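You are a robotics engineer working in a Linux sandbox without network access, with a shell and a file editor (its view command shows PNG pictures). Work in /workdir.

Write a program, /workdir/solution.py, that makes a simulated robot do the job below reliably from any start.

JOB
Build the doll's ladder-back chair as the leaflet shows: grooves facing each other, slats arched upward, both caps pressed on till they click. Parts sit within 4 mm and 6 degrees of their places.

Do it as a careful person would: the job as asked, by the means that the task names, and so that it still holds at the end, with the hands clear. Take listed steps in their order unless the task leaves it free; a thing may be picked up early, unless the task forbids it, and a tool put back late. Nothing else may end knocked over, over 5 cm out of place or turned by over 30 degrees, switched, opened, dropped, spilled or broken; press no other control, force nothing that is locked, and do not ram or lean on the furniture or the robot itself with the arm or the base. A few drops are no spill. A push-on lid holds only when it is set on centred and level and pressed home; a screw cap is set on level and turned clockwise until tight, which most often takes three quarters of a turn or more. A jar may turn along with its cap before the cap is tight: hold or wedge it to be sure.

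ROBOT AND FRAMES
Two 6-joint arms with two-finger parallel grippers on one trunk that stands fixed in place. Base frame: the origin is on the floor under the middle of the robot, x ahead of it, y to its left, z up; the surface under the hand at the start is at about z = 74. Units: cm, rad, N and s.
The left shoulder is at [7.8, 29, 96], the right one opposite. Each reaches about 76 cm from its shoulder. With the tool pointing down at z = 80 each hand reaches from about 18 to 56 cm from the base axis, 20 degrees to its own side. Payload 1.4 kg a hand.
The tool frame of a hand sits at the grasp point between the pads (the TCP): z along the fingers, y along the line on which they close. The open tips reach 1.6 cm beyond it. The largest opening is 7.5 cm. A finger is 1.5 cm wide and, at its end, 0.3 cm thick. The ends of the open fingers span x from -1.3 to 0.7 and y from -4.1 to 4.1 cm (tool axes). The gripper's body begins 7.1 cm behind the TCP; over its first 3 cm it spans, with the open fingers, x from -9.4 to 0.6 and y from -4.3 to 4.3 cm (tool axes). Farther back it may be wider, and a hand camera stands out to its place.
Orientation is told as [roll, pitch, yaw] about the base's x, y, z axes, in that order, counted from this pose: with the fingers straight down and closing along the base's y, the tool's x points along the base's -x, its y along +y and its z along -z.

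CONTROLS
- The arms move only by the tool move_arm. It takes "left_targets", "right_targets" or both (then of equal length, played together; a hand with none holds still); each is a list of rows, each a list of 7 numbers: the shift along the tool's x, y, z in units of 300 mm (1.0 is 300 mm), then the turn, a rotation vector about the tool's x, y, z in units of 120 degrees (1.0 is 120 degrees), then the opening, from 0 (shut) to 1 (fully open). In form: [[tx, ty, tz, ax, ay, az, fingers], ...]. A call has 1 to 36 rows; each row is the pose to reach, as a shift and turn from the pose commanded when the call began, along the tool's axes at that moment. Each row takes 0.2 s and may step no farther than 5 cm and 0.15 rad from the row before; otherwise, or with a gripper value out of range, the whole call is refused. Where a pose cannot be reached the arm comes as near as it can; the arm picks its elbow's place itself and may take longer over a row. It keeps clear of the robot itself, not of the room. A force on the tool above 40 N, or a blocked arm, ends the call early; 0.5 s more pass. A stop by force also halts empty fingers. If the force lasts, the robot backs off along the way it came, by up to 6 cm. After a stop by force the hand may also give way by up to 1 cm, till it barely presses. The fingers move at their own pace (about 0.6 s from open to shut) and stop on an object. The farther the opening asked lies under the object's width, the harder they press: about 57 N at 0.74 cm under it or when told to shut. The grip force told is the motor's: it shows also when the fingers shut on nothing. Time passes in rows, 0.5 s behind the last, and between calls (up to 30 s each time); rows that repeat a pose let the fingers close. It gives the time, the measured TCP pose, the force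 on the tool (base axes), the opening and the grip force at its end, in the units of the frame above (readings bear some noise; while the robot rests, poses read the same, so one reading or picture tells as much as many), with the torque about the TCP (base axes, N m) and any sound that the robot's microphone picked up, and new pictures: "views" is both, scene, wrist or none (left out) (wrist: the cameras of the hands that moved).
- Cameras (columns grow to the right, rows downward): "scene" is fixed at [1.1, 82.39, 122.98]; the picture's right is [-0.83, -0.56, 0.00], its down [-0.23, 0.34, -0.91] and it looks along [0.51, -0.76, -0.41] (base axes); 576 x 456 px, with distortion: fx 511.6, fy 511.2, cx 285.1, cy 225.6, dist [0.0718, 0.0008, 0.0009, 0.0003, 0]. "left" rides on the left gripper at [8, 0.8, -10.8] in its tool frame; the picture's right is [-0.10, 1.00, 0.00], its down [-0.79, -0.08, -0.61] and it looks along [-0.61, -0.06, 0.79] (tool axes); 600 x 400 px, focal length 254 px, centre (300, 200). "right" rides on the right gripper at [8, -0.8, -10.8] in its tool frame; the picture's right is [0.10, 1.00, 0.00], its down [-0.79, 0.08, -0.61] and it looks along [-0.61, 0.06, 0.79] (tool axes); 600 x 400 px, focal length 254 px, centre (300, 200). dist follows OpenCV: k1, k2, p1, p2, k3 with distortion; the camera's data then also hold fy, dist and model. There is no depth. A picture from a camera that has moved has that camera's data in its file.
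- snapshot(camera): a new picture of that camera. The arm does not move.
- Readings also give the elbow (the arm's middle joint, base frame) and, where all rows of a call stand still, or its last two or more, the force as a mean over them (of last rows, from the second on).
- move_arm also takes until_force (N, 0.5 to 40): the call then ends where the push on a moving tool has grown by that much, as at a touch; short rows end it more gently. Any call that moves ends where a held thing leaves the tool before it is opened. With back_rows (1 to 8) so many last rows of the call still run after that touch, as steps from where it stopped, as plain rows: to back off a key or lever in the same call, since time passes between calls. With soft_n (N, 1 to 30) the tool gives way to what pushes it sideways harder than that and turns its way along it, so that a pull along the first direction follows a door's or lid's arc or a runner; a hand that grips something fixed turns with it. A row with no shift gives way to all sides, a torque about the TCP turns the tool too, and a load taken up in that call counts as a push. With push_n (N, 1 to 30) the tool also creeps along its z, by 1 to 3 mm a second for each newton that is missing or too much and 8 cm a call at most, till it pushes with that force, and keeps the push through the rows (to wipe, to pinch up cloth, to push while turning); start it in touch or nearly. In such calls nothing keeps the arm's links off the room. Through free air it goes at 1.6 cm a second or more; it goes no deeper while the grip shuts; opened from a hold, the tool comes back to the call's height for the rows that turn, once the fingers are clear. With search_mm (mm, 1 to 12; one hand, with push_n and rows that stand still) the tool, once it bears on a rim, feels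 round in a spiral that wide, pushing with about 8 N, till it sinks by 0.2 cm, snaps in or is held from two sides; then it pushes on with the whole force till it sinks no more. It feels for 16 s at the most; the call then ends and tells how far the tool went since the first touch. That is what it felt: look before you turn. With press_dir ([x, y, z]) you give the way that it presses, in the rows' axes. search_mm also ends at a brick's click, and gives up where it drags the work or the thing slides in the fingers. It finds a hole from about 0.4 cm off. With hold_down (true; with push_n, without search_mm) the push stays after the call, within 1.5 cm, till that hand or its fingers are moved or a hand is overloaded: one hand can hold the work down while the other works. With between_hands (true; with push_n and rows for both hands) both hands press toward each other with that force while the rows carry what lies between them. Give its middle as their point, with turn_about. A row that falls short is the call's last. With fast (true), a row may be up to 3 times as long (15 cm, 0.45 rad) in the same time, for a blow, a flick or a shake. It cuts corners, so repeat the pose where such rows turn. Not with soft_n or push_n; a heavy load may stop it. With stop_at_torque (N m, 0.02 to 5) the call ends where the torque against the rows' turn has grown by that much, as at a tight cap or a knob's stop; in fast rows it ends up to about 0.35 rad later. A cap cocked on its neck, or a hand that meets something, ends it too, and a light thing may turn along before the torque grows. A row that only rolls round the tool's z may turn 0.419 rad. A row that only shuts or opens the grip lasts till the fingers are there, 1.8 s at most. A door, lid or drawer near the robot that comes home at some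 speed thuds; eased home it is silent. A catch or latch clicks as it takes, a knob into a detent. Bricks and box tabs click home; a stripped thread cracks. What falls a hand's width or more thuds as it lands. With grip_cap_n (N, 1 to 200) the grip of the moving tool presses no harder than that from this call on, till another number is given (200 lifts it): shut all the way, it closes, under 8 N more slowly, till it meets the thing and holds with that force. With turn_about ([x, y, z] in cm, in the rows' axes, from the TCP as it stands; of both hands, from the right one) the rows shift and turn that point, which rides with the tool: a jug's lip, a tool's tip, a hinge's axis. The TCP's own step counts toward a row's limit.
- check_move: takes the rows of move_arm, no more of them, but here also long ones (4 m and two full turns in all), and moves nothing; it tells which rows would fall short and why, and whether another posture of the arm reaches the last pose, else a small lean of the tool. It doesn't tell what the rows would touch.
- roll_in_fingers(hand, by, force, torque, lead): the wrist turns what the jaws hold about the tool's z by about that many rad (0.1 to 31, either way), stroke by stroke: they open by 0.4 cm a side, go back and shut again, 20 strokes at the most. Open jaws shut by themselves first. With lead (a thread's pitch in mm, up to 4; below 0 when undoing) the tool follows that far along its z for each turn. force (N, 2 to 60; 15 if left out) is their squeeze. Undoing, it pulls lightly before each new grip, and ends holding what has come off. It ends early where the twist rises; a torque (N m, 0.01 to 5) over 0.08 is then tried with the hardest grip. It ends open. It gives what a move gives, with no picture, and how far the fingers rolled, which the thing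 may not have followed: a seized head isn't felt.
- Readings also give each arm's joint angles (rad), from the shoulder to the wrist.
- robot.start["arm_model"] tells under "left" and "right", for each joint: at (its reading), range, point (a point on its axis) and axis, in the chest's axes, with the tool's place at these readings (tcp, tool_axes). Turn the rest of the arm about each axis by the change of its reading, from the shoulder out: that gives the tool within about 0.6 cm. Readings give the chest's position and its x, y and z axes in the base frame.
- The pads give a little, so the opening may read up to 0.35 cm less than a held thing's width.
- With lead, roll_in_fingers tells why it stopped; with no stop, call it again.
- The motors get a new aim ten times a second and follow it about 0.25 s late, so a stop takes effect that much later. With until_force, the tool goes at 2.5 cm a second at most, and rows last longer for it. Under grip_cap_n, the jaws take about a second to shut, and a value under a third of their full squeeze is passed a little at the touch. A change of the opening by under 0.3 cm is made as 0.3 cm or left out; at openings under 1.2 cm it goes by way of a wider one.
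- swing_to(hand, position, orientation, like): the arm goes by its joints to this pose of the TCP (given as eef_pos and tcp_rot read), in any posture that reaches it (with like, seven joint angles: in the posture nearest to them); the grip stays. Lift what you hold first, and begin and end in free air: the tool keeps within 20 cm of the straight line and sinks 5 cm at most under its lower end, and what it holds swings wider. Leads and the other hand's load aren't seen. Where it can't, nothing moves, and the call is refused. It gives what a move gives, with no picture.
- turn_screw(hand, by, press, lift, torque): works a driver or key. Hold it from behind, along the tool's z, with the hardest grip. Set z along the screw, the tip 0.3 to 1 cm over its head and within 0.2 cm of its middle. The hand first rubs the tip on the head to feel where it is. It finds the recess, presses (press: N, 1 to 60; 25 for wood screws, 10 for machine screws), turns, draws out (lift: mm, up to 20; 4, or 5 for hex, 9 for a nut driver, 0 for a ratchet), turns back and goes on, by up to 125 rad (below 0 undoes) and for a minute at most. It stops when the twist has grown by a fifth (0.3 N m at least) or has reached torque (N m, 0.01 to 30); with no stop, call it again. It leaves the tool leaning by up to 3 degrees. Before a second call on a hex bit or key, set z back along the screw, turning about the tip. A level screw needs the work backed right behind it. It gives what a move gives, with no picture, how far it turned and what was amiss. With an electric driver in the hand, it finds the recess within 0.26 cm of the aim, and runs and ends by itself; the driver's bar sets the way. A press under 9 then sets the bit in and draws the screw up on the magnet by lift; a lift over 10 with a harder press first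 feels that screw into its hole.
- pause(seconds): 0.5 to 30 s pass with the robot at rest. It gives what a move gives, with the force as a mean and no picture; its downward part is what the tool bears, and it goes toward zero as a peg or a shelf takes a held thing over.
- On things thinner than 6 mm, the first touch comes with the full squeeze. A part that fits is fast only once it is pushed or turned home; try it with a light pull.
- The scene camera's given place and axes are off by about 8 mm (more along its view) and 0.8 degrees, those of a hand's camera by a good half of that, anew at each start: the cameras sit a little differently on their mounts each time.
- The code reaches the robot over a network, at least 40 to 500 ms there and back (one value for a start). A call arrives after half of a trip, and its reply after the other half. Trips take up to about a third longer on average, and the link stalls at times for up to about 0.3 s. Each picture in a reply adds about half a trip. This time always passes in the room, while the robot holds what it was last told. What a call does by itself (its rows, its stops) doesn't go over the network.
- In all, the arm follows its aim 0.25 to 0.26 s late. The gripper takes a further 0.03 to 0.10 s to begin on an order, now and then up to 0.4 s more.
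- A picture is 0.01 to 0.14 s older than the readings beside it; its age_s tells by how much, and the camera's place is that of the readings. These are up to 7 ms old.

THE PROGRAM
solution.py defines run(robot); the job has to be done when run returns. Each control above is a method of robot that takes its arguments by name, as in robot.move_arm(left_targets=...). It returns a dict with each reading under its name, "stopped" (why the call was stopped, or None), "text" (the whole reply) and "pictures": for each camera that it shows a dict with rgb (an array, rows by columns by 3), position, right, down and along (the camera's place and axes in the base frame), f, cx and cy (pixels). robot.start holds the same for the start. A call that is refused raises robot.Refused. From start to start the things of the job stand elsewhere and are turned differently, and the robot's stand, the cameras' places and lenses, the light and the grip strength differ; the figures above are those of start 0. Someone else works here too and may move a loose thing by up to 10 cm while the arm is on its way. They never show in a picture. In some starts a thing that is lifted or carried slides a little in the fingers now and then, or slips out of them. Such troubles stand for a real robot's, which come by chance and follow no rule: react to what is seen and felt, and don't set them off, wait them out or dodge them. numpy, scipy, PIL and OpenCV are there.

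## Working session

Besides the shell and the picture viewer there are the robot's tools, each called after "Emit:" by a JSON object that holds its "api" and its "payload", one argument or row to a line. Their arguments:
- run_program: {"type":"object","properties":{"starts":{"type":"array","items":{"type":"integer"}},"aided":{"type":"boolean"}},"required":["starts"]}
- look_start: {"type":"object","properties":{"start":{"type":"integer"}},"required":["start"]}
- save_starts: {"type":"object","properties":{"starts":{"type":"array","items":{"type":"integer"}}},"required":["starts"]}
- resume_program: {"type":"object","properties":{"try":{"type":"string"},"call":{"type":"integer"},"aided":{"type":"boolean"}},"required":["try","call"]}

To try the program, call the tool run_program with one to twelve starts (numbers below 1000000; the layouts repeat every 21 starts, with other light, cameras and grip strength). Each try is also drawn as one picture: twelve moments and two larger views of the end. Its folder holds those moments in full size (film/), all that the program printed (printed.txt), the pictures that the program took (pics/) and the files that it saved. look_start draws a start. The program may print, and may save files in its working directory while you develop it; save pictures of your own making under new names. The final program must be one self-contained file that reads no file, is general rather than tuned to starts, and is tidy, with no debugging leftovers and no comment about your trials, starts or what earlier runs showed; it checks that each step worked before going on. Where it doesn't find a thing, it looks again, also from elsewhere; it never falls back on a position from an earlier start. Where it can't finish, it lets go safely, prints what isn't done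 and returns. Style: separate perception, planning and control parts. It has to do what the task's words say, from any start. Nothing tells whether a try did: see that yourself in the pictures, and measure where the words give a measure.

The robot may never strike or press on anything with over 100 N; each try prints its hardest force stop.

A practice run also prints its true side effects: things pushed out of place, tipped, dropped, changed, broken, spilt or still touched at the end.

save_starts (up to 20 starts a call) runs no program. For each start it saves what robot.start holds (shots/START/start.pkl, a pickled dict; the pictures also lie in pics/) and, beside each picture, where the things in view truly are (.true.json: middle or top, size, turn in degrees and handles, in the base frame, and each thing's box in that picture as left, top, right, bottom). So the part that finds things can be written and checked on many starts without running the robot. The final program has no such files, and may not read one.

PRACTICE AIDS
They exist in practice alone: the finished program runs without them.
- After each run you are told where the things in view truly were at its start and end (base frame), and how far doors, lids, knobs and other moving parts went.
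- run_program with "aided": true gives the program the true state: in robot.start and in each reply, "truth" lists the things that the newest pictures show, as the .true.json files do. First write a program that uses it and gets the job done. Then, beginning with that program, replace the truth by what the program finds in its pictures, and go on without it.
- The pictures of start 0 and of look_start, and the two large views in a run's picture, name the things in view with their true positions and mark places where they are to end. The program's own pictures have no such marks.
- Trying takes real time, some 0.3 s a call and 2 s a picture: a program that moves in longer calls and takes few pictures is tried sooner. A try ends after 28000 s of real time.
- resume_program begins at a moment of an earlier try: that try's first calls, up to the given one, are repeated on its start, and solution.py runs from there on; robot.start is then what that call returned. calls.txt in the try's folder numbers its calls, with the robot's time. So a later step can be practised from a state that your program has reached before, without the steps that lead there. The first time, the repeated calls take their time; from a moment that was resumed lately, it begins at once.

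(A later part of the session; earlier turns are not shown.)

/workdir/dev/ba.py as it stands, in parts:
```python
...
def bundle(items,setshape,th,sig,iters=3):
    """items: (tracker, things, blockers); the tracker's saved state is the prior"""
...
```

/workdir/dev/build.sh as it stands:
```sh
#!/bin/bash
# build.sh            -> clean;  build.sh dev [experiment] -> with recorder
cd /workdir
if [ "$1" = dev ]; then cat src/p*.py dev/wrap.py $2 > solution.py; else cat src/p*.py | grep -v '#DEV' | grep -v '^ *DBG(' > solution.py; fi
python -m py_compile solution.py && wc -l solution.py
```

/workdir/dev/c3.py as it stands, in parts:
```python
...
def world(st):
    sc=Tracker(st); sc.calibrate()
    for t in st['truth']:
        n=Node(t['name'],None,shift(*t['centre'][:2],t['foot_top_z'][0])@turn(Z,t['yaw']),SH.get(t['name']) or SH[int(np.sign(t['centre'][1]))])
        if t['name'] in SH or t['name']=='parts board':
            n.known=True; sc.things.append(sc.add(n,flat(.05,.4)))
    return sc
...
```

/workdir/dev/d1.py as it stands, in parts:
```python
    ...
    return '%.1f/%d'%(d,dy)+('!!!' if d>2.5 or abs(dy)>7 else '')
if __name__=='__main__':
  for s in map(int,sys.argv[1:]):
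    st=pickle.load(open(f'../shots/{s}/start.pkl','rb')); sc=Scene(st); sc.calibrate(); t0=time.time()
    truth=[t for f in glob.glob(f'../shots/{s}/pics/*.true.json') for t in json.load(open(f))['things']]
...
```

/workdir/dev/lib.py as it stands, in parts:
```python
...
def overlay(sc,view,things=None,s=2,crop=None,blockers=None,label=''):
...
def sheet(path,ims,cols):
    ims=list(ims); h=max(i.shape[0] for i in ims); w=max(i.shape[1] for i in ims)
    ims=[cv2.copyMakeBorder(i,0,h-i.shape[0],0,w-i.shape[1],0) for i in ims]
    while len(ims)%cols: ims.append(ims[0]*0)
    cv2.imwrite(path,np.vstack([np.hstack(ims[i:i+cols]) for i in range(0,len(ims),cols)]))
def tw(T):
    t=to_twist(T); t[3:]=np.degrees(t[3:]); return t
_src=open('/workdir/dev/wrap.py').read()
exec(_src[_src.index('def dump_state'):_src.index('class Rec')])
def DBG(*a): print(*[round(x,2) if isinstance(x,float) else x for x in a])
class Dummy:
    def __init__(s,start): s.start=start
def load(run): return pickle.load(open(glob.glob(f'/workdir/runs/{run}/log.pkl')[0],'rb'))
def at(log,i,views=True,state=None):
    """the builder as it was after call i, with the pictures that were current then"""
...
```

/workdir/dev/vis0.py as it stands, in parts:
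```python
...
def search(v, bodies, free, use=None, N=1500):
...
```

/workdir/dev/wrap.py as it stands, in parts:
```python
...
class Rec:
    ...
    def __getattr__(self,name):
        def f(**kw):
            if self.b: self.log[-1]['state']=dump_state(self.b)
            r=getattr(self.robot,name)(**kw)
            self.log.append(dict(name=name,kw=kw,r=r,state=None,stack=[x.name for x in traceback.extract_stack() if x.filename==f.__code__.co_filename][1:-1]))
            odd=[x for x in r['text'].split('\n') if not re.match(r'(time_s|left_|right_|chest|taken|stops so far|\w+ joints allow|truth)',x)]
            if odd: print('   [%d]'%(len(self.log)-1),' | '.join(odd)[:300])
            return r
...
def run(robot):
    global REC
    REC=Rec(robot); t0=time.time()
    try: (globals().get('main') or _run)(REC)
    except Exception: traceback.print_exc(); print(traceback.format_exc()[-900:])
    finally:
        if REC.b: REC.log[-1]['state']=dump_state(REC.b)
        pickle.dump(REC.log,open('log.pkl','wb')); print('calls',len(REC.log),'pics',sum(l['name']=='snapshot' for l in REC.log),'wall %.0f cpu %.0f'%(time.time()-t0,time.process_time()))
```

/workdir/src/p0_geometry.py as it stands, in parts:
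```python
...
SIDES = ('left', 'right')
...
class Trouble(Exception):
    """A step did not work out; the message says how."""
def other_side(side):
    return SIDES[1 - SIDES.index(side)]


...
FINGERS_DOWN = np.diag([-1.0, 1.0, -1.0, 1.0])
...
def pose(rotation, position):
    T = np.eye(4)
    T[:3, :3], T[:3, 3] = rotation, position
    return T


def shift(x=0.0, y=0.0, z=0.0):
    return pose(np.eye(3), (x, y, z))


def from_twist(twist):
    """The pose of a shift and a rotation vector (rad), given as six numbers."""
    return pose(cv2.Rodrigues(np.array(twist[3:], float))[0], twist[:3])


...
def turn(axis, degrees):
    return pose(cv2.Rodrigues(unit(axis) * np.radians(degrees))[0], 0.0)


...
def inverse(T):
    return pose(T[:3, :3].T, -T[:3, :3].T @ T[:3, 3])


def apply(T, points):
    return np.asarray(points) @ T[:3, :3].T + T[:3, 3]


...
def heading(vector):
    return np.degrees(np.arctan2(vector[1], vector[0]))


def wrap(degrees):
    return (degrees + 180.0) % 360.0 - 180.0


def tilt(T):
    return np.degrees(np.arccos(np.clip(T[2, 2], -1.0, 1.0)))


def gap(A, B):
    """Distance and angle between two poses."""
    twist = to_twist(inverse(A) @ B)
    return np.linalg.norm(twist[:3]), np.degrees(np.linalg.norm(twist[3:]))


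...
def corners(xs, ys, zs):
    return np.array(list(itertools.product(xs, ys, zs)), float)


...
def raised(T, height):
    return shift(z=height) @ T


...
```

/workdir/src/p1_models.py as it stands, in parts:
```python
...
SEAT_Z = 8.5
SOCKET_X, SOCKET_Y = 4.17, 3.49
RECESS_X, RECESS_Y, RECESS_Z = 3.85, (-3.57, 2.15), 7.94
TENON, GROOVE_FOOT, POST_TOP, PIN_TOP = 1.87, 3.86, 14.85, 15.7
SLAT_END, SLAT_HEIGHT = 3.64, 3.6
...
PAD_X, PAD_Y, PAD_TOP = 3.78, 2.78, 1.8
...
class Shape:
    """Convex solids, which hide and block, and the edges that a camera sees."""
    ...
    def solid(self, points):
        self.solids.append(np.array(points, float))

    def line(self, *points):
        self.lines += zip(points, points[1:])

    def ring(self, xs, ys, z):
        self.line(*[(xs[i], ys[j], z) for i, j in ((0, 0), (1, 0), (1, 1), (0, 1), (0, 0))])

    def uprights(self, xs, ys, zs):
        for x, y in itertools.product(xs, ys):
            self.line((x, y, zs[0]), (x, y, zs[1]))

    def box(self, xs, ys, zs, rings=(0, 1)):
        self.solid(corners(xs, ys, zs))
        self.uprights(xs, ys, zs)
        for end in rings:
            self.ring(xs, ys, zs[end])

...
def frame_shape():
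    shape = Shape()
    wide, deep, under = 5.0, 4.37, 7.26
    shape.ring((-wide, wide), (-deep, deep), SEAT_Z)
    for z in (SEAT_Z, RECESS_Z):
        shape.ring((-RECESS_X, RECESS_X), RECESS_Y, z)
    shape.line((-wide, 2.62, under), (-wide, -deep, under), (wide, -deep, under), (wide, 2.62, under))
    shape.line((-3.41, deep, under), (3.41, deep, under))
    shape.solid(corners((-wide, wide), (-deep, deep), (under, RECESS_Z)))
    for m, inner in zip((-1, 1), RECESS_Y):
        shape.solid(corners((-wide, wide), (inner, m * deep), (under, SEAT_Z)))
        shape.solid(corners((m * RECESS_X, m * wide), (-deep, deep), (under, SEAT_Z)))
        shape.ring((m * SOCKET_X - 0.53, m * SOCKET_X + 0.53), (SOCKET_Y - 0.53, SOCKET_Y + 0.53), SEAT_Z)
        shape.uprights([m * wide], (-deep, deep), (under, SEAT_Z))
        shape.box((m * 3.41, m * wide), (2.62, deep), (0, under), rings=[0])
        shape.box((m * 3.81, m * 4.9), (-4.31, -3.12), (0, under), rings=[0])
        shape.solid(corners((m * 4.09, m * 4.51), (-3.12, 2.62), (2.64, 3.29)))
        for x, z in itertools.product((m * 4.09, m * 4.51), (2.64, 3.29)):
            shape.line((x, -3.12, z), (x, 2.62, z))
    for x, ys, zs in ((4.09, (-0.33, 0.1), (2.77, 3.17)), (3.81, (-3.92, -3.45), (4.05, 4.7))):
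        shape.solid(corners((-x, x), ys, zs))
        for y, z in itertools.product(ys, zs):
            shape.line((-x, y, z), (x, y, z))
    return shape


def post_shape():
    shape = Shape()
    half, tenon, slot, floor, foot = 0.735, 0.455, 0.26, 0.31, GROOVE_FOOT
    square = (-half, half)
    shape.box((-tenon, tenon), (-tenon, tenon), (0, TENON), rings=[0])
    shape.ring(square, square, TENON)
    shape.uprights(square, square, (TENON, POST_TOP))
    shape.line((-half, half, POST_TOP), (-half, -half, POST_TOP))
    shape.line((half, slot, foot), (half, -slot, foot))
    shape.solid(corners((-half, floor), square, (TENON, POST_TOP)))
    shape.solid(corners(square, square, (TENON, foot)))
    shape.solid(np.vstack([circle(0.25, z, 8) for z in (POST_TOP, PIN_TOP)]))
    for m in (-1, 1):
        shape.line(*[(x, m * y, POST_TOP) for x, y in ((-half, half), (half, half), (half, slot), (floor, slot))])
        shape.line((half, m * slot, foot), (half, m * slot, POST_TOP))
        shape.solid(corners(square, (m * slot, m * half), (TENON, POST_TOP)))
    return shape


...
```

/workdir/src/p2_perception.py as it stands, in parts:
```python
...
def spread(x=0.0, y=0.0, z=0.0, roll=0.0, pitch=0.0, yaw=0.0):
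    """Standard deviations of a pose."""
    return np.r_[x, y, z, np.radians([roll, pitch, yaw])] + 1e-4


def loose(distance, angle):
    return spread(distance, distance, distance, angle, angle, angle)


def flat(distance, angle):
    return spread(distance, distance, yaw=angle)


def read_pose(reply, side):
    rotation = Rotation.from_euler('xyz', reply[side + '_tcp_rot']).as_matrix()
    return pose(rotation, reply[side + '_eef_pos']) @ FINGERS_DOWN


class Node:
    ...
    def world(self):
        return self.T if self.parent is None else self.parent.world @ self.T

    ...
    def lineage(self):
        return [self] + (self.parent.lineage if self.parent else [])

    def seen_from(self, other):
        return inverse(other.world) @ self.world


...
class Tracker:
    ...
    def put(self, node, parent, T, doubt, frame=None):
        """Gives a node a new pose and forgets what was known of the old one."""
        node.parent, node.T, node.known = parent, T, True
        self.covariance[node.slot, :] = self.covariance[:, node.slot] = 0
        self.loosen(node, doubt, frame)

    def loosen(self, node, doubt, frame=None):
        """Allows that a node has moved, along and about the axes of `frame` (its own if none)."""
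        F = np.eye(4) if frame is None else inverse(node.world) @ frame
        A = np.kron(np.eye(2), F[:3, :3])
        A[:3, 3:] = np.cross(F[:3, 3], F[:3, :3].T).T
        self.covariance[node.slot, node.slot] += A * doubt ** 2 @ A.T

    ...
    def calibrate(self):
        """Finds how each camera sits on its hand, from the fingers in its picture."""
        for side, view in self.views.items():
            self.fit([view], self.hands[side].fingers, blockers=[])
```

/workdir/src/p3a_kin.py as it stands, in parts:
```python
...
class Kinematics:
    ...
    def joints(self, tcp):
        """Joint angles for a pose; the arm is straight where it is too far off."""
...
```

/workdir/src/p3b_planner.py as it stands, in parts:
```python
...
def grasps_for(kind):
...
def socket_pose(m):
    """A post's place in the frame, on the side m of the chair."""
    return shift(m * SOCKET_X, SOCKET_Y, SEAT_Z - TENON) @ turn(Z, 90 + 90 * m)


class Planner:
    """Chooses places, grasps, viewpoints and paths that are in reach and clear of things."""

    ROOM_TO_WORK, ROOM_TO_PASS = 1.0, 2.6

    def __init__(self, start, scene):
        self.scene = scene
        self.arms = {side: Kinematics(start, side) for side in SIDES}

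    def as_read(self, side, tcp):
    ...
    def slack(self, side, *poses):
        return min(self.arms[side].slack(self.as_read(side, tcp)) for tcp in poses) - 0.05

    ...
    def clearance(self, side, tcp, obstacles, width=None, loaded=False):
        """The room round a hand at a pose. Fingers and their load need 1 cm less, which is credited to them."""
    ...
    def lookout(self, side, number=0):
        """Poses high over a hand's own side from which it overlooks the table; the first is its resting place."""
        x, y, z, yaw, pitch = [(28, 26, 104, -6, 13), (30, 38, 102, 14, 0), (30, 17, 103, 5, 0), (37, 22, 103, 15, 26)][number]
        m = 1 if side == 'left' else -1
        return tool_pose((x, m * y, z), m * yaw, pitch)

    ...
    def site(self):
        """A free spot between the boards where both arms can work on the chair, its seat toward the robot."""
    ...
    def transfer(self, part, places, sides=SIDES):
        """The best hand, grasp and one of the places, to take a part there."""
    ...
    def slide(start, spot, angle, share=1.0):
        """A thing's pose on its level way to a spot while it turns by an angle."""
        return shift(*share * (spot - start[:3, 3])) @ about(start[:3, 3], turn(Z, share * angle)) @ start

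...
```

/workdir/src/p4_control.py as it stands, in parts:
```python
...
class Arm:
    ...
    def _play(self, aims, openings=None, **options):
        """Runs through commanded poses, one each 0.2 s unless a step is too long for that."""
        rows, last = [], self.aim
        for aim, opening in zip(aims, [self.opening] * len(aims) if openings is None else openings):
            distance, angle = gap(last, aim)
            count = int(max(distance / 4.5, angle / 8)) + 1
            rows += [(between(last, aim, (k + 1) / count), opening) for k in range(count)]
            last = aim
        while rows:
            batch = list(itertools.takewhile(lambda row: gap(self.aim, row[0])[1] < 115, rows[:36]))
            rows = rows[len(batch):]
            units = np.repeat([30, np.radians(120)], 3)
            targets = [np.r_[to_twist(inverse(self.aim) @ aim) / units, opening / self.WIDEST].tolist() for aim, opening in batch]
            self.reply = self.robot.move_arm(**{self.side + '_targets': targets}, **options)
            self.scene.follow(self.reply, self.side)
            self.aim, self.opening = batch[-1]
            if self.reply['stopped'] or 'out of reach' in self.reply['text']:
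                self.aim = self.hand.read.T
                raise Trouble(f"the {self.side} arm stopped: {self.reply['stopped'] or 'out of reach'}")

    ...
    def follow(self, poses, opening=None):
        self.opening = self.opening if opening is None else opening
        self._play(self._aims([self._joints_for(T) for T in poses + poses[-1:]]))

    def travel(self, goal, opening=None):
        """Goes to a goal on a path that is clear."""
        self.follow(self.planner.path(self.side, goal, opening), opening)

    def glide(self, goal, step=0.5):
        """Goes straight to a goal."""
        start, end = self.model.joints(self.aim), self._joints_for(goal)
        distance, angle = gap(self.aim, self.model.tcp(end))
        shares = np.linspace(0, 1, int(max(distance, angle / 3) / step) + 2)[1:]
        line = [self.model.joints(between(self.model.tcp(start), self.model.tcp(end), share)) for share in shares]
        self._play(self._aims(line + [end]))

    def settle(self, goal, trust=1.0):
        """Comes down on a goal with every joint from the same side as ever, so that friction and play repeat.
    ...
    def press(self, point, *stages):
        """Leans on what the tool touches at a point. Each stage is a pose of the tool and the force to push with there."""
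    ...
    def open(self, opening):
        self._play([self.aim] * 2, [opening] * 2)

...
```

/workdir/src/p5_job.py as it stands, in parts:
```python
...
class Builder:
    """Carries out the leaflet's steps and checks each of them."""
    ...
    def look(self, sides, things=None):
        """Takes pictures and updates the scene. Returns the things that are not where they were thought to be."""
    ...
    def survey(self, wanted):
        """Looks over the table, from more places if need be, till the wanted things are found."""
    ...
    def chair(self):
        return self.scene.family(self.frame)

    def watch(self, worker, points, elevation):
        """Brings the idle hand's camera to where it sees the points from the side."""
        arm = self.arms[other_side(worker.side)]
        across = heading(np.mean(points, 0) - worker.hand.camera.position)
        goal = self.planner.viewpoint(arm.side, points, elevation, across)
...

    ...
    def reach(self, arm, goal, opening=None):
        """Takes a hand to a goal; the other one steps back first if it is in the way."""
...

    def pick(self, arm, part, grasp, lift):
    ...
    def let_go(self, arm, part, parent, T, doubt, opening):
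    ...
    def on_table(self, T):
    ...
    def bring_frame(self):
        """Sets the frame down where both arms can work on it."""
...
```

```bash
cd /workdir/dev; cat > c4.py <<'E'
from ba import *
names='wide deep under sx0 sx1 sy0 sy1 lx ly lx1 ly1 rx ry0 ry1 rz fx0 fx1 fy0 fy1 half tenon ten'.split()
th=[5,4.37,7.26,3.64,4.7,2.96,4.02,3.41,2.62,5,4.37,3.85,-3.57,2.15,7.94,3.81,4.9,-4.31,-3.12,.735,.455,1.87]
def fs(wide,deep,under,sx0,sx1,sy0,sy1,lx,ly,lx1,ly1,RECESS_X,ry0,ry1,RECESS_Z,fx0,fx1,fy0,fy1,*_):
    shape = Shape(); RECESS_Y=(ry0,ry1)
    shape.ring((-wide, wide), (-deep, deep), SEAT_Z)
    for z in (SEAT_Z, RECESS_Z):
        shape.ring((-RECESS_X, RECESS_X), RECESS_Y, z)
    shape.line((-wide, 2.62, under), (-wide, -deep, under), (wide, -deep, under), (wide, 2.62, under))
    shape.line((-3.41, deep, under), (3.41, deep, under))
    shape.solid(corners((-wide, wide), (-deep, deep), (under, RECESS_Z)))
    for m, inner in zip((-1, 1), RECESS_Y):
        shape.solid(corners((-wide, wide), (inner, m * deep), (under, SEAT_Z)))
        shape.solid(corners((m * RECESS_X, m * wide), (-deep, deep), (under, SEAT_Z)))
        shape.ring((m*sx0,m*sx1),(sy0,sy1), SEAT_Z)
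        shape.uprights([m * wide], (-deep, deep), (under, SEAT_Z))
        shape.box((m * lx, m * lx1), (ly, ly1), (0, under), rings=[0])
        shape.box((m * fx0, m * fx1), (fy0, fy1), (0, under), rings=[0])
    return shape
def ps(half,tenon,TENON):
    shape = Shape()
    slot, floor, foot = 0.26, 0.31, GROOVE_FOOT
    square = (-half, half)
    shape.box((-tenon, tenon), (-tenon, tenon), (1.87-TENON, 1.87), rings=[0]); TENON=1.87
    shape.ring(square, square, TENON)
    shape.uprights(square, square, (TENON, POST_TOP))
    shape.line((-half, half, POST_TOP), (-half, -half, POST_TOP))
    shape.line((half, slot, foot), (half, -slot, foot))
    shape.solid(corners((-half, floor), square, (TENON, POST_TOP)))
    shape.solid(corners(square, square, (TENON, foot)))
    for m in (-1, 1):
        shape.line(*[(x, m * y, POST_TOP) for x, y in ((-half, half), (half, half), (half, slot), (floor, slot))])
        shape.line((half, m * slot, foot), (half, m * slot, POST_TOP))
        shape.solid(corners(square, (m * slot, m * half), (TENON, POST_TOP)))
    return shape
import re
items=[]; ims=[]
for st in (0,1,4,5,7,8):
    log=load(f'010_start{st}'); txt=open(f'../runs/010_start{st}/printed.txt').read()
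    for tag in ('high','mid'):
        i=int(re.search(r'\[(\d+)\] '+tag,txt).group(1)); s=at(log,i).scene
        p=[p for p in s.posts if p.parent.kind=='tool'][0]
        for h in s.hands.values(): s.loosen(h.tcp,loose(.15,.7))
        s.loosen(p,spread(.1,.03,.1,.3,1,.3),p.parent.world)
        items.append((s,[s.frame,p],None))
        if tag=='high' and st in (0,1,5):
            for v in s.views.values():
                k=apply(s.frame.world,[np.sign(p.seen_from(s.frame)[0,3])*4.2,3.5,8.]); ims.append(overlay(s,v,s=5,crop=(k,50)))
    if st==0: print(txt[:1500])
sheet('../tmp/a.png',ims,3)
def setshape(t):
    S=fs(*t); P=ps(*t[-3:])
    def f(sc):
        sc.frame.shape=S
        for p in sc.posts: p.shape=P
    return f
sig=np.full(len(th),.1); sig[0]=.01
r=bundle(items,setshape,th,sig,3); print(dict(zip(names,r.round(2).tolist())))
E
export OMP_NUM_THREADS=1 OPENBLAS_NUM_THREADS=1; time python c4.py
```

```text
[4] shove left [-0.22  3.26  9.67] -130.36 [35.5  1. ]
[7] pick frame [-0.99  0.26 -2.07 -0.06  1.1  -1.14]
[9] pick frame [ 0.11 -0.07  0.14 -0.13 -0.02 -0.02]
[11] grip 2.09 [ 0.57 -0.15  1.47] [ 0.01 -0.   -0.21  0.   -0.    0.  ]
[19] right -1 [   0.      0.     10.2  -172.13    0.     52.63]
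[22] pick post [-4.82 -0.35 -6.81  0.91 -0.67 -1.73]
[24] pick post [ 0.12 -0.1   0.18  0.42  0.5   0.03]
[26] grip 1.41 [ 0.17 -0.03  0.54] [-0.02 -0.    0.07 -0.    0.    0.  ]
[28] in hand [-0.26 -0.03  0.2  -0.1   1.55  0.  ]
[34] high [ 1.32 -0.49  1.78 -2.91  0.2  -0.69] frame [-0.14 -0.05 -0.26] F [-0.3 -0.2 -0.1] 0.43
[37] mid [ 0.08 -0.11  0.62 -0.36  0.07  0.3 ] frame [-0.   -0.01  0.01] F [-1.2 -0.1  0.4] 0.73
[40] E hover [-0.28  0.08  0.48  7.13  7.37  0.03] frame [-0.   -0.01 -0.01] F [-0.7 -0.2  1.4] 0.73
[43] E DOWN [-0.3   0.13  0.06  6.94 10.42  0.05] frame [0.06 0.07 0.16] F [-0.5 -0.7  3.5] 0.74
RESULT E False
[47] up [-0.09  0.23  1.33  0.1   0.58 -2.11] frame [-0.11 -0.04  1.88] F [-0.4  0.4  1.1] 0.72
[50] C hover [ 0.13 -0.23  0.51 -0.01  0.05  0.02] frame [ 0.   -0.   -0.01] F [-0.3 -0.2 -1.1] 0.71
[53] C DOWN [-0.05  0.09 -1.79 -1.03 -1.07  0.8 ] frame [ 0.35 -0.45 -1.15] F [-0.7 -1.  -1.2] 0.73
RESULT C True
[57] up [-0.06  0.14  0.8  -0.34  0.15 -0.36] frame [ 0.1  -0.16  0.45] F [ 0.  -0.4  0.1] 0.72
[60] B hover [ 0.04  0.07  0.29 -0.33  0.01  0.05] frame [ 0.   -0.   -0.01] F [-0.2  0.5  0.5] 0.73
[63] B DOWN [-0.04  0.1  -0.58 -1.24 -0.28 -0.13] frame 
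0 0.54 [5.0, 4.37, 7.26, 3.69, 4.72, 2.95, 4.06, 3.46, 2.79, 4.97, 4.38, 3.86, -3.57, 2.11, 7.98, 3.88, 4.84, -4.32, -3.13, 0.73, 0.45, 1.83]
1 0.303 [4.99, 4.38, 7.25, 3.75, 4.69, 2.92, 4.06, 3.47, 2.82, 4.97, 4.38, 3.86, -3.59, 2.11, 7.95, 3.86, 4.88, -4.32, -3.15, 0.73, 0.44, 1.82]
2 0.29 [4.99, 4.38, 7.25, 3.76, 4.68, 2.9, 4.06, 3.48, 2.82, 4.96, 4.38, 3.86, -3.59, 2.1, 7.95, 3.85, 4.89, -4.32, -3.16, 0.73, 0.44, 1.81]
sd [0.01 0.01 0.01 0.01 0.02 0.02 0.01 0.04 0.01 0.03 0.01 0.01 0.01 0.01 0.01 0.02 0.02 0.01 0.01 0.   0.   0.02]
{'wide': 4.99, 'deep': 4.38, 'under': 7.25, 'sx0': 3.76, 'sx1': 4.68, 'sy0': 2.9, 'sy1': 4.06, 'lx': 3.48, 'ly': 2.82, 'lx1': 4.96, 'ly1': 4.38, 'rx': 3.86, 'ry0': -3.59, 'ry1': 2.1, 'rz': 7.95, 'fx0': 3.85, 'fx1': 4.89, 'fy0': -4.32, 'fy1': -3.16, 'half': 0.73, 'tenon': 0.44, 'ten': 1.81}
real	0m14.997s
user	0m13.868s
sys	0m1.038s
```

View /workdir/tmp/a.png

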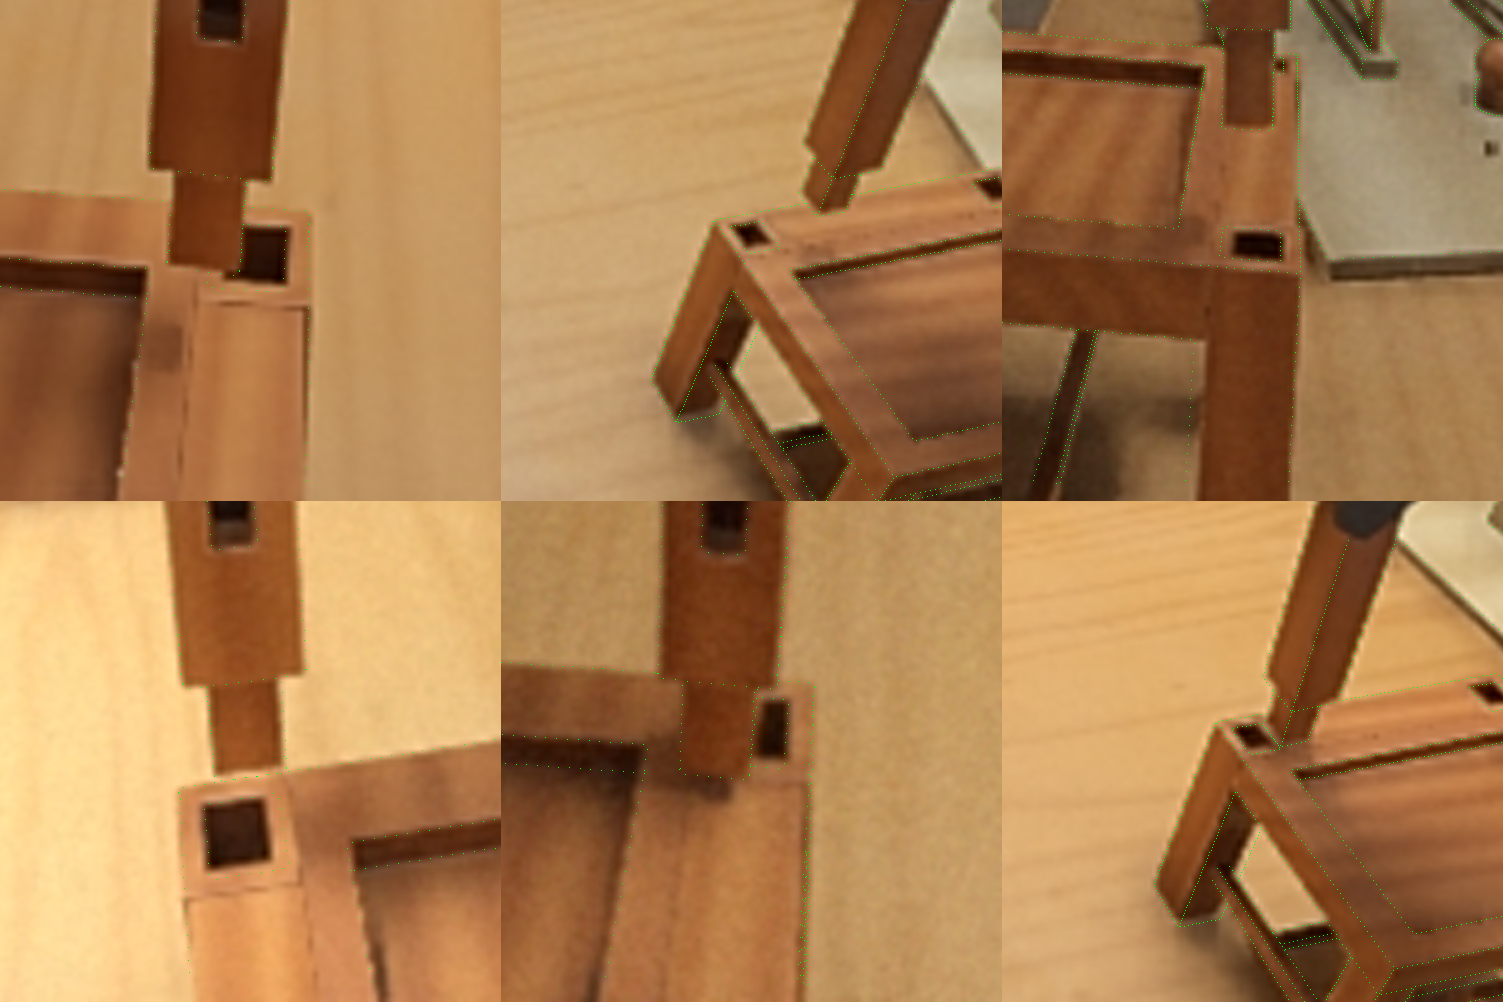

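```bash
cd /workdir; python - <<'E'
p='src/p1_models.py'; s=open(p).read()
for a,b in [("SOCKET_X, SOCKET_Y = 4.17, 3.49","SOCKET_X, SOCKET_Y = 4.2, 3.59"),
("3.85, (-3.57, 2.15), 7.94","3.86, (-3.59, 2.11), 7.95"),
("= 1.87, 3.86, 14.85, 15.7","= 1.81, 3.8, 14.8, 15.7"),
("0.735, 0.455, 0.26","0.735, 0.445, 0.26"),
("5.0, 4.37, 7.26","4.99, 4.38, 7.25"),
("2.62","2.82"),("3.41","3.46"),("0.53","0.475"),("(m * 3.81, m * 4.9), (-4.31, -3.12)","(m * 3.84, m * 4.89), (-4.32, -3.15)"),("-3.12","-3.15"),
]:
    assert a in s,a; s=s.replace(a,b)
open(p,'w').write(s)

p='src/p3b_planner.py'; s=open(p).read()
s=s.replace('''class Planner:
''','''class Mating:
    """A point of a held part and the opening in the chair that it has to enter.

    `attitude` is the part's turn relative to the frame; `mouth` is a point of the part `host`.
    """

    def __init__(self, part, tip, attitude, host, mouth):
        self.part, self.tip, self.attitude = part, np.array(tip, float), attitude
        self.host, self.mouth = host, mouth

    @property
    def opening(self):
        """The opening's pose, level and turned as the chair is."""
        return shift(*apply(self.host.world, self.mouth)) @ turn(Z, heading(self.host.lineage[-1].world[:3, 0]))

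    @property
    def offset(self):
        return apply(inverse(self.opening) @ self.part.world, self.tip)

    def tool(self, x=0.0, y=0.0, z=0.0):
        """The pose of the tool that gives the tip this offset from the opening."""
        return self.opening @ shift(x, y, z) @ self.attitude @ shift(*-self.tip) @ inverse(self.part.T)


class Planner:
''')
open(p,'w').write(s)

p='dev/wrap.py'; s=open(p).read()
s=s.replace("if odd: print('   [%d]'%(len(self.log)-1),' | '.join(odd)[:300])","if odd: DBG('   ',' | '.join(odd)[:300])")
s=s.replace("for x in a])\n_init=","for x in a],file=open('dbg.txt','a'))\n_init=")
s=s.replace("traceback.print_exc(); print(traceback.format_exc()[-900:])","DBG(traceback.format_exc()); print(traceback.format_exc()[-200:])")
open(p,'w').write(s)

p='src/p5_job.py'; s=open(p).read()
s+='''
    def offer(self, arm, mating, elevation):
        """Carries a part to above its opening and sets the other hand to watch."""
        self.look([arm.side], [mating.part])
        self.reach(arm, mating.tool(z=3.0))
        self.watch(arm, apply(mating.opening, corners((-0.5, 0.5), (-0.5, 0.5), (0.1, 1.5))), elevation)
        arm.settle(mating.tool(z=2.2))
        self.look(SIDES)
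        DBG('offer', mating.offset, self.scene.report)
        arm.settle(mating.tool(z=1.0), 0.6)
        self.observe(arm, mating.part)
        DBG('offer', mating.offset, self.scene.report)

    def observe(self, arm, part, touched=0.0):
        """Looks at a held part and the chair with both cameras; a touch may have shifted them."""
        scene = self.scene
        scene.loosen(self.frame, touched * spread(0.25, 0.25, 0.04, 0.6, 0.6, 2.5))
        scene.loosen(part, touched * self.IN_HAND / 3, arm.tcp)
        scene.loosen(arm.hand.tcp, touched * loose(0.1, 0.5))
        for post in scene.posts:
            if post.parent is self.frame:
                scene.loosen(post, touched * spread(roll=0.7, pitch=0.7), post.world @ shift(z=TENON))
        astray = self.look(SIDES, self.chair() + [part])

    def engage(self, arm, matings, wiggle=0.0):
        """Lowers a part till each of its points in turn has entered its opening, and tries anew where one lands on a rim."""
        part = matings[0].part
        for attempt in range(25):
            arm.settle(matings[0].tool(z=0.45), 0.35)
            self.observe(arm, part, attempt > 0)
            DBG('hover', matings[0].offset, tw(inverse(matings[0].tool()) @ arm.tcp)[3:], min(r[2] for r in self.scene.report))
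            if np.abs(matings[0].offset[:2]).max() > 0.22:
                continue
            for mating in matings:
                heights = np.arange(0.3, -0.55, -0.035 if wiggle else -0.2)
                arm.follow([mating.tool(wiggle * np.sin(1.1 * k), wiggle * np.cos(1.45 * k), z) for k, z in enumerate(heights)]
                           + [mating.tool(z=-0.5)])
                self.observe(arm, part, 1.0)
                DBG('DOWN', mating.offset, arm.force, min(r[2] for r in self.scene.report))
                if mating.offset[2] > -0.2 or np.abs(mating.offset[:2]).max() > 0.45:
                    break
            else:
                return
        raise Trouble(f'the {part.kind} does not go in')

    def fit_post(self, post):
        free = [m for m in (-1, 1) if not any(other.parent is self.frame and other.T[0, 3] * m > 0 for other in self.scene.posts)]
        side, grasp, number = self.planner.transfer(post, [self.frame.world @ socket_pose(m) for m in free])
        arm, place = self.arms[side], socket_pose(free[number])
        DBG('post', side, free[number], tw(grasp.T))
        self.pick(arm, post, grasp, 3.5)
        mating = Mating(post, (0, 0, 0), pose(place[:3, :3], 0), self.frame, place[:3, 3] + TENON * Z)
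        self.offer(arm, mating, 35)
        self.engage(arm, [mating], 0.3)
        for force in (2, 5, 9):
            arm.press(post.position, (mating.tool(z=-TENON), -force * Z))
            self.observe(arm, post, 1.0)
            DBG('seat', mating.offset, arm.force)
            if mating.offset[2] < 0.12 - TENON:
                break
        if len(free) == 1:
            self.swing_chair(arm, post)
        self.let_go(arm, post, self.frame, place, spread(0.02, 0.02, 0.05, 0.7, 0.7, 1.5), grasp.opening)
        arm.glide(raised(arm.tcp, 8.5), 1.5)
        self.scene.loosen(self.frame, flat(0.4, 3))
        self.look(SIDES)
        DBG('placed', tw(inverse(place) @ post.T), self.scene.report)

    def swing_chair(self, arm, post):
        """Turns the chair by the post in hand till its back lies in line with the left arm."""
        start, shoulder = self.on_table(self.frame.world), self.planner.arms['left'].base
        spot = self.planner.site()[:3, 3]
        out = (spot - shoulder)[:2]
        angle = wrap(heading(out) + np.degrees(np.arcsin(SOCKET_Y / np.linalg.norm(out))) - heading(start[:3, 0]))
        other = self.arms[other_side(arm.side)]
        other.travel(self.planner.lookout(other.side))
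        hold = inverse(start) @ arm.tcp
        arm.follow([self.planner.slide(start, spot, angle, share) @ hold for share in np.linspace(0, 1, 16)])
        self.scene.put(self.frame, None, self.on_table(arm.tcp @ inverse(hold)), flat(0.6, 3))

    def fit_slat(self, slat):
        level = sum(other.parent is self.frame for other in self.scene.slats)
        place = shift(0, SOCKET_Y, SEAT_Z - TENON + GROOVE_FOOT + level * SLAT_HEIGHT)
        top = shift(0, SOCKET_Y, SEAT_Z - TENON + POST_TOP)
        side, grasp, number = self.planner.transfer(slat, [self.frame.world @ top @ turn(Z, flip) for flip in (0, 180)])
        arm, flip = self.arms[side], turn(Z, 180 * number)
        DBG('slat', side, number, tw(grasp.T))
        self.pick(arm, slat, grasp, 2.5)
        ahead = int(np.sign((flip @ grasp.T)[0, 2]))
        matings = []
        for m in (ahead, -ahead):
            post, = (post for post in self.scene.posts if post.T[0, 3] * m > 0)
            matings.append(Mating(slat, apply(flip, m * SLAT_END * X), turn(Y, 6 * ahead) @ flip, post, (0.72, 0, POST_TOP)))
        self.offer(arm, matings[0], 25)
        self.engage(arm, matings)
        sliding = Mating(slat, (0, 0, 0), flip, self.frame, top[:3, 3])
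        obstacles = self.planner.obstacles(side, False)
        depths = np.linspace(1.0, top[2, 3] - place[2, 3], 30)
        depth = max([1.0, *itertools.takewhile(lambda d: self.planner.clearance(side, sliding.tool(z=-d), obstacles) > 1.3, depths)])
        arm.glide(sliding.tool(z=-1.0))
        arm.glide(sliding.tool(z=-depth))
        self.observe(arm, slat, 1.0)
        DBG('slid', depth, sliding.offset, arm.force)
        self.let_go(arm, slat, self.frame, place @ flip, spread(0.05, 0.05, 0.1, 0.7, 0.7, 0.7), 2.0)
        arm.glide(raised(arm.tcp, depth + 1.5), 1.5)
        self.scene.loosen(self.frame, flat(0.4, 3))
        self.look(SIDES)
        DBG('placed', tw(inverse(place @ flip) @ slat.T), self.scene.report)

    def fit_cap(self, cap):
        free = [post for post in self.scene.posts if not any(other.parent is post for other in self.scene.caps)]
        options = list(itertools.product(free, range(0, 360, 20)))
        level = turn(Z, heading(self.frame.world[:3, 0]))
        side, grasp, number = self.planner.transfer(cap, [shift(*apply(post.world, POST_TOP * Z)) @ level @ turn(Z, yaw) for post, yaw in options])
        arm, (post, yaw) = self.arms[side], options[number]
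        DBG('cap', side, post.T[0, 3], yaw, tw(grasp.T))
        self.pick(arm, cap, grasp, 2.5)
        mating = Mating(cap, (0, 0, 0), turn(Z, yaw), post, PIN_TOP * Z)
        self.offer(arm, mating, 15)
        self.engage(arm, [mating])
        for force in (4, 8, 12, 17, 22, 27):
            arm.press(cap.position, (mating.tool(z=POST_TOP - PIN_TOP), -force * Z))
            text = arm.reply['text']
            self.observe(arm, cap, 1.0)
            DBG('press', force, mating.offset, arm.force, tw(cap.seen_from(post))[3:], tilt(self.frame.world))
            if 'click' in text:
                break
        arm.press(cap.position, (mating.tool(z=POST_TOP - PIN_TOP), 0 * Z))
        self.let_go(arm, cap, post, shift(z=POST_TOP), spread(0.03, 0.03, 0.1, 1, 1), grasp.opening)
        arm.glide(raised(arm.tcp, 4), 1.0)
        self.scene.put(self.frame, None, self.on_table(self.frame.world), flat(0.4, 3))
        self.look(SIDES)
        DBG('placed', tw(cap.T), self.scene.report)

    def fit_pad(self, pad):
        front = (0, RECESS_Y[0] + 0.3, SEAT_Z)
        lean = turn(X, 15)
        side, grasp, number = self.planner.transfer(
            pad, [self.frame.world @ shift(*front) @ lean @ shift(y=PAD_Y) @ turn(Z, flip) for flip in (0, 180)])
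        arm, flip = self.arms[side], turn(Z, 180 * number)
        DBG('pad', side, number, tw(grasp.T))
        self.pick(arm, pad, grasp, 2.5)
        mating = Mating(pad, apply(flip, -PAD_Y * Y), lean @ flip, self.frame, front)
        self.offer(arm, mating, 40)
        self.engage(arm, [mating], 0.2)
        arm.glide(mating.tool(y=-0.35, z=-0.4), 0.15)
        place = shift(0, np.mean(RECESS_Y), RECESS_Z) @ flip
        start, width = arm.tcp, arm.hand.width
        forward = -mating.opening[:3, 1]
        self.let_go(arm, pad, self.frame, place, spread(0.05, 0.1, 0.2, 4, 1, 1), width + 0.8)
        self.scene.loosen(self.frame, flat(0.4, 3))
        self.look(SIDES)
        DBG('placed', tw(inverse(place) @ pad.T), self.scene.report)
        arm.follow([shift(*0.5 * forward) @ start], 7.5)
        arm.glide(shift(*(0.7 * forward - 0.8 * Z)) @ start, 0.2)
        arm.glide(shift(*(1.4 * forward - 0.8 * Z)) @ start, 0.15)
        arm.glide(shift(*(0.8 * forward - 0.6 * Z)) @ start, 0.3)
        arm.glide(arm.tcp @ shift(z=-4), 1.0)
        self.scene.loosen(self.frame, flat(0.4, 3))
        self.scene.put(pad, self.frame, place, spread(0.05, 0.1, 0.2, 4, 1, 1))
        self.look(SIDES)
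        DBG('raked', tw(inverse(place) @ pad.T), self.scene.report)


def run(robot):
    builder = Builder(robot)
    scene = builder.scene
    scene.calibrate()
    builder.survey(scene.things)
    builder.bring_frame()
    for post in scene.posts[::-1]:
        builder.fit_post(post)
    for slat in scene.slats[::-1]:
        builder.fit_slat(slat)
    for cap in scene.caps:
        builder.fit_cap(cap)
    builder.fit_pad(scene.pad)
    for arm in builder.arms.values():
        arm.travel(builder.planner.lookout(arm.side))
'''
open(p,'w').write(s)
E
cd dev; python - <<'E'
from lib import *
log=load('010_start0'); b=at(log,4)
for s in b.scene.slats: print(s.position)
E
```

```text
[40.49 46.66 74.79]
[47.49 46.19 74.8 ]
[54.47 45.73 74.79]
```

```bash
cd /workdir/dev; cat d1.py | head -20; cat > fake.py <<'E'
from lib import *
import lib, traceback
def truth_of(s):
    th=[]
    for f in glob.glob(f'/workdir/shots/{s}/pics/*.true.json'):
        for t in json.load(open(f))['things']:
            if not any(u['name']==t['name'] and np.linalg.norm(np.subtract(u['centre'],t['centre']))<.5 for u in th): th.append(t)
    return th
class Fake:
    def __init__(s,start): s.start=start; s.r=dict(start); s.r['stopped']=None; s.r['text']='click'; s.rows=0; s.calls=0
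    def move_arm(s,**kw):
        h=[h for h in SIDES if h+'_targets' in kw][0]; rows=np.array(kw[h+'_targets']); assert len(rows)<=36
        T0=last=read_pose(s.r,h); s.rows+=len(rows); s.calls+=1
        for row in rows:
            T=T0@from_twist(row[:6]*np.repeat([30,np.radians(120)],3)); d,a=gap(last,T); assert d<5 and a<8.59,(d,a); last=T; assert 0<=row[6]<=1
        s.r=dict(s.r); s.r[h+'_eef_pos']=T[:3,3]; s.r[h+'_tcp_rot']=Rotation.from_matrix((T@FINGERS_DOWN)[:3,:3]).as_euler('xyz'); s.r[h+'_width']=max(row[6]*7.5,s.hold.get(h,0))
        if row[6]>0: s.hold.pop(h,0)
        return s.r
    hold={}
def setup(s):
    st=pickle.load(open(f'../shots/{s}/start.pkl','rb')); R=Fake(st); R.hold={}; b=Builder(R); sc=b.scene; th=truth_of(s)
    P=lambda t: shift(*t['centre'][:2],t['foot_top_z'][0])@turn(Z,t['yaw'])
    get=lambda n: sorted([t for t in th if n in t['name']],key=lambda t:-t['centre'][1])
    for n,things in (('frame',[sc.frame]),('pad',[sc.pad]),('cap',sc.caps),('board',sc.boards)):
        for x,t in zip(things,get(n)): sc.put(x,None,P(t),spread())
    for p,(bd,T) in sc.holders.items(): sc.put(p,bd,T,spread())
    for x in sc.things:
        if not x.known: print('  no truth for',x.kind); sc.put(x,None,shift(29,47,74),spread())
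    b.look=lambda *a,**k: set(); sc.calibrate=lambda:0; sc.report=[(0,0,1)]
    for a in b.arms.values():
        def grip(w,a=a,g=a.grip): R.hold[a.side]=w-.08; g(w)
        a.grip=grip
    return b,R
if __name__=='__main__':
    v='-v' in sys.argv
    for s in [int(a) for a in sys.argv[1:] if a!='-v']:
        b,R=setup(s); notes=[]
        lib.DBG=(lambda *a: print(*a)) if v else (lambda *a: notes.append(a[0][:4]+':'+a[1][0]) if a[0] in('post','slat','cap','pad','shove') else notes.append('%.1f'%a[1]) if a[0]=='slid' else 0)
        lib.Builder=lambda r: b; t=time.time()
        try: run(R); res='ok'
        except Exception as e: res=repr(e)+' '+' '.join(x.name for x in traceback.extract_tb(e.__traceback__)[2:])
        lib.Builder=Builder
        print(s,res,'cpu %.0f rows %d calls %d'%(time.time()-t,R.rows,R.calls),*notes,flush=True)
E
export OMP_NUM_THREADS=1 OPENBLAS_NUM_THREADS=1; (python fake.py $(seq 0 10) > ../tmp/f1 2>&1 & python fake.py $(seq 11 20) > ../tmp/f2 2>&1; wait); cat ../tmp/f1 ../tmp/f2
```

```text
from lib import *
NAME={'frame':'doll chair frame','post':'grooved post','slat':'arched slat','pad':'seat pad','cap':'post cap','board':'parts board'}
def err(t,truth):
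    c=[x for x in truth if x['name']==NAME[t.kind]]
    if not c: return 'no truth'
    x=min(c,key=lambda x:np.linalg.norm(t.centre[:2]-x['centre'][:2]))
    dy=wrap(heading(t.world[:3,0])-x['yaw'])
    if t.kind=='pad': dy=wrap(2*dy)/2
    if t.kind=='cap': dy=tilt(t.world)-x['tilt']
    d=np.linalg.norm(t.centre[:2]-x['centre'][:2])
    return '%.1f/%d'%(d,dy)+('!!!' if d>2.5 or abs(dy)>7 else '')
if __name__=='__main__':
  for s in map(int,sys.argv[1:]):
    st=pickle.load(open(f'../shots/{s}/start.pkl','rb')); sc=Scene(st); sc.calibrate(); t0=time.time()
    truth=[t for f in glob.glob(f'../shots/{s}/pics/*.true.json') for t in json.load(open(f))['things']]
    out=[]
    for t in sc.boards+[sc.frame,sc.pad]+sc.caps:
        sc.last=(0,[0,0,0]); ok=sc.find(t)
        out.append('%s %s (%.2f %.2f %.2f)'%(t.kind[0],err(t,truth) if ok else 'MISS',sc.last[0],*sc.last[1][:2]))
    print(s,'%.0fs'%(time.time()-t0),' '.join(out),flush=True)
0 ok cpu 13 rows 1424 calls 160 shov:l post:r post:l slat:l 6.5 slat:l 6.7 slat:l 3.8 cap:l cap:l pad:r
1 ok cpu 12 rows 1361 calls 151 shov:r post:r post:l slat:l 6.5 slat:l 6.7 slat:l 3.8 cap:l cap:r pad:r
2 ok cpu 13 rows 1426 calls 157 shov:r post:r post:l slat:l 6.5 slat:l 6.7 slat:l 3.8 cap:l cap:r pad:r
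3 ok cpu 13 rows 1537 calls 173 shov:l shov:l post:r post:l slat:l 6.5 slat:l 6.7 slat:l 3.8 cap:l cap:l pad:r
4 ok cpu 12 rows 1435 calls 159 shov:l post:r post:l slat:l 6.5 slat:l 6.7 slat:l 3.8 cap:l cap:r pad:r
5 ok cpu 13 rows 1421 calls 157 shov:r post:r post:l slat:l 6.5 slat:l 6.7 slat:l 3.8 cap:l cap:r pad:r
6 ok cpu 10 rows 1424 calls 159 shov:l post:r post:l slat:l 6.5 slat:l 6.7 slat:l 3.8 cap:l cap:l pad:r
7 ok cpu 13 rows 1549 calls 172 shov:r shov:l post:r post:l slat:l 6.5 slat:l 6.7 slat:l 3.8 cap:l cap:r pad:r
8 ok cpu 13 rows 1391 calls 157 shov:r post:r post:l slat:l 6.5 slat:l 6.7 slat:l 3.8 cap:l cap:r pad:r
9 ok cpu 13 rows 1400 calls 155 shov:r post:r post:l slat:l 5.8 slat:l 5.9 slat:l 3.8 cap:l cap:r pad:r
10 ok cpu 9 rows 1482 calls 165 shov:l shov:l post:r post:l slat:l 5.5 slat:l 5.4 slat:l 3.8 cap:l cap:r pad:r
11 ok cpu 12 rows 1392 calls 157 shov:r post:r post:l slat:l 6.5 slat:l 6.7 slat:l 3.8 cap:l cap:r pad:r
12 ok cpu 14 rows 1481 calls 165 shov:r shov:l post:r post:l slat:l 6.5 slat:l 6.7 slat:l 3.8 cap:l cap:l pad:r
13 ok cpu 13 rows 1516 calls 171 shov:l shov:l post:r post:l slat:l 6.5 slat:l 6.7 slat:l 3.8 cap:l cap:r pad:r
14 ok cpu 14 rows 1507 calls 165 shov:l shov:l post:r post:l slat:l 6.5 slat:l 6.7 slat:l 3.8 cap:l cap:r pad:r
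15 ok cpu 13 rows 1403 calls 159 shov:l post:r post:l slat:l 6.5 slat:l 6.7 slat:l 3.8 cap:l cap:l pad:r
16 ok cpu 14 rows 1435 calls 160 shov:l post:r post:l slat:l 6.5 slat:l 6.7 slat:l 3.8 cap:l cap:l pad:r
17 ok cpu 12 rows 1438 calls 159 shov:l post:r post:l slat:l 6.5 slat:l 6.7 slat:l 3.8 cap:l cap:l pad:r
18 TypeError('cannot unpack non-iterable NoneType object') fit_slat cpu 4 rows 459 calls 47 shov:l post:r post:l
19 ok cpu 12 rows 1434 calls 155 shov:r post:r post:l slat:l 5.5 slat:l 5.4 slat:l 3.8 cap:l cap:r pad:r
20 ok cpu 13 rows 1525 calls 171 shov:l shov:l post:r post:l slat:l 6.5 slat:l 6.7 slat:l 3.8 cap:l cap:l pad:r
```

```bash
cd /workdir; dev/build.sh dev; cd dev; export OMP_NUM_THREADS=1 OPENBLAS_NUM_THREADS=1; python - <<'E'
from fake import *
b,R=setup(18); sc=b.scene; P=b.planner; sc.posts[0].known=False
print([c.position for c in sc.caps]); ob=P.obstacles('left',False)
for s in sc.slats:
    print(s.position,heading(s.world[:3,0]))
    print([(round(float(P.slack('left',s.world@g.T,raised(s.world@g.T,5))),2),round(float(P.clearance('left',s.world@g.T,ob,g.opening)),1)) for g in grasps_for('slat')])
for g in grasps_for('slat'): print(P.arms['left'].joints(s.world@g.T))
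print(P.arms['left'].low,P.arms['left'].high,P.arms['left'].lengths)
E
```

```text
1607 solution.py
[array([43.4, 22. , 74.8]), array([ 49.1, -16.8,  74.8])]
[45.34 36.81 74.8 ] -80.0
[(0.44, 2.0), (0.38, 2.0), (0.31, 1.9), (0.24, 1.8), (0.15, 1.8), (0.44, 1.9), (0.37, 2.0), (0.31, 1.9), (0.23, 1.8), (0.14, 1.8)]
[52.23 38.02 74.8 ] -80.0
[(0.36, 2.0), (0.34, 2.0), (0.3, 1.9), (0.25, 1.8), (0.18, 1.8), (0.36, 1.9), (0.33, 2.0), (0.3, 1.9), (0.24, 1.8), (0.17, 1.8)]
[59.13 39.24 74.8 ] -80.0
[(-0.4, 2.0), (-0.4, 2.0), (-0.4, 1.9), (-0.4, 1.8), (-0.4, 1.8), (-0.4, 1.9), (-0.4, 2.0), (-0.4, 1.9), (-0.4, 1.8), (-0.4, 1.8)]
[ 0.17  1.44  0.   -1.44 -0.26 -1.57]
[ 0.21  1.44  0.   -1.43 -0.38 -1.61]
[ 0.26  1.45  0.   -1.41 -0.5  -1.66]
[ 0.29  1.46  0.   -1.38 -0.62 -1.72]
[ 0.33  1.48  0.   -1.34 -0.74 -1.79]
[ 0.17  1.44  0.   -1.44  0.26  1.57]
[ 0.13  1.44  0.   -1.42  0.38  1.62]
[ 0.09  1.45  0.   -1.4   0.5   1.67]
[ 0.05  1.46  0.   -1.37  0.62  1.73]
[ 0.01  1.48  0.   -1.33  0.74  1.79]
[-3.02 -1.54 -0.21 -4.44 -1.54 -2.06] [ 2.58  2.06  2.81 -1.37  1.54  2.06] [ 2.   26.4  25.22  7.4 ]
```

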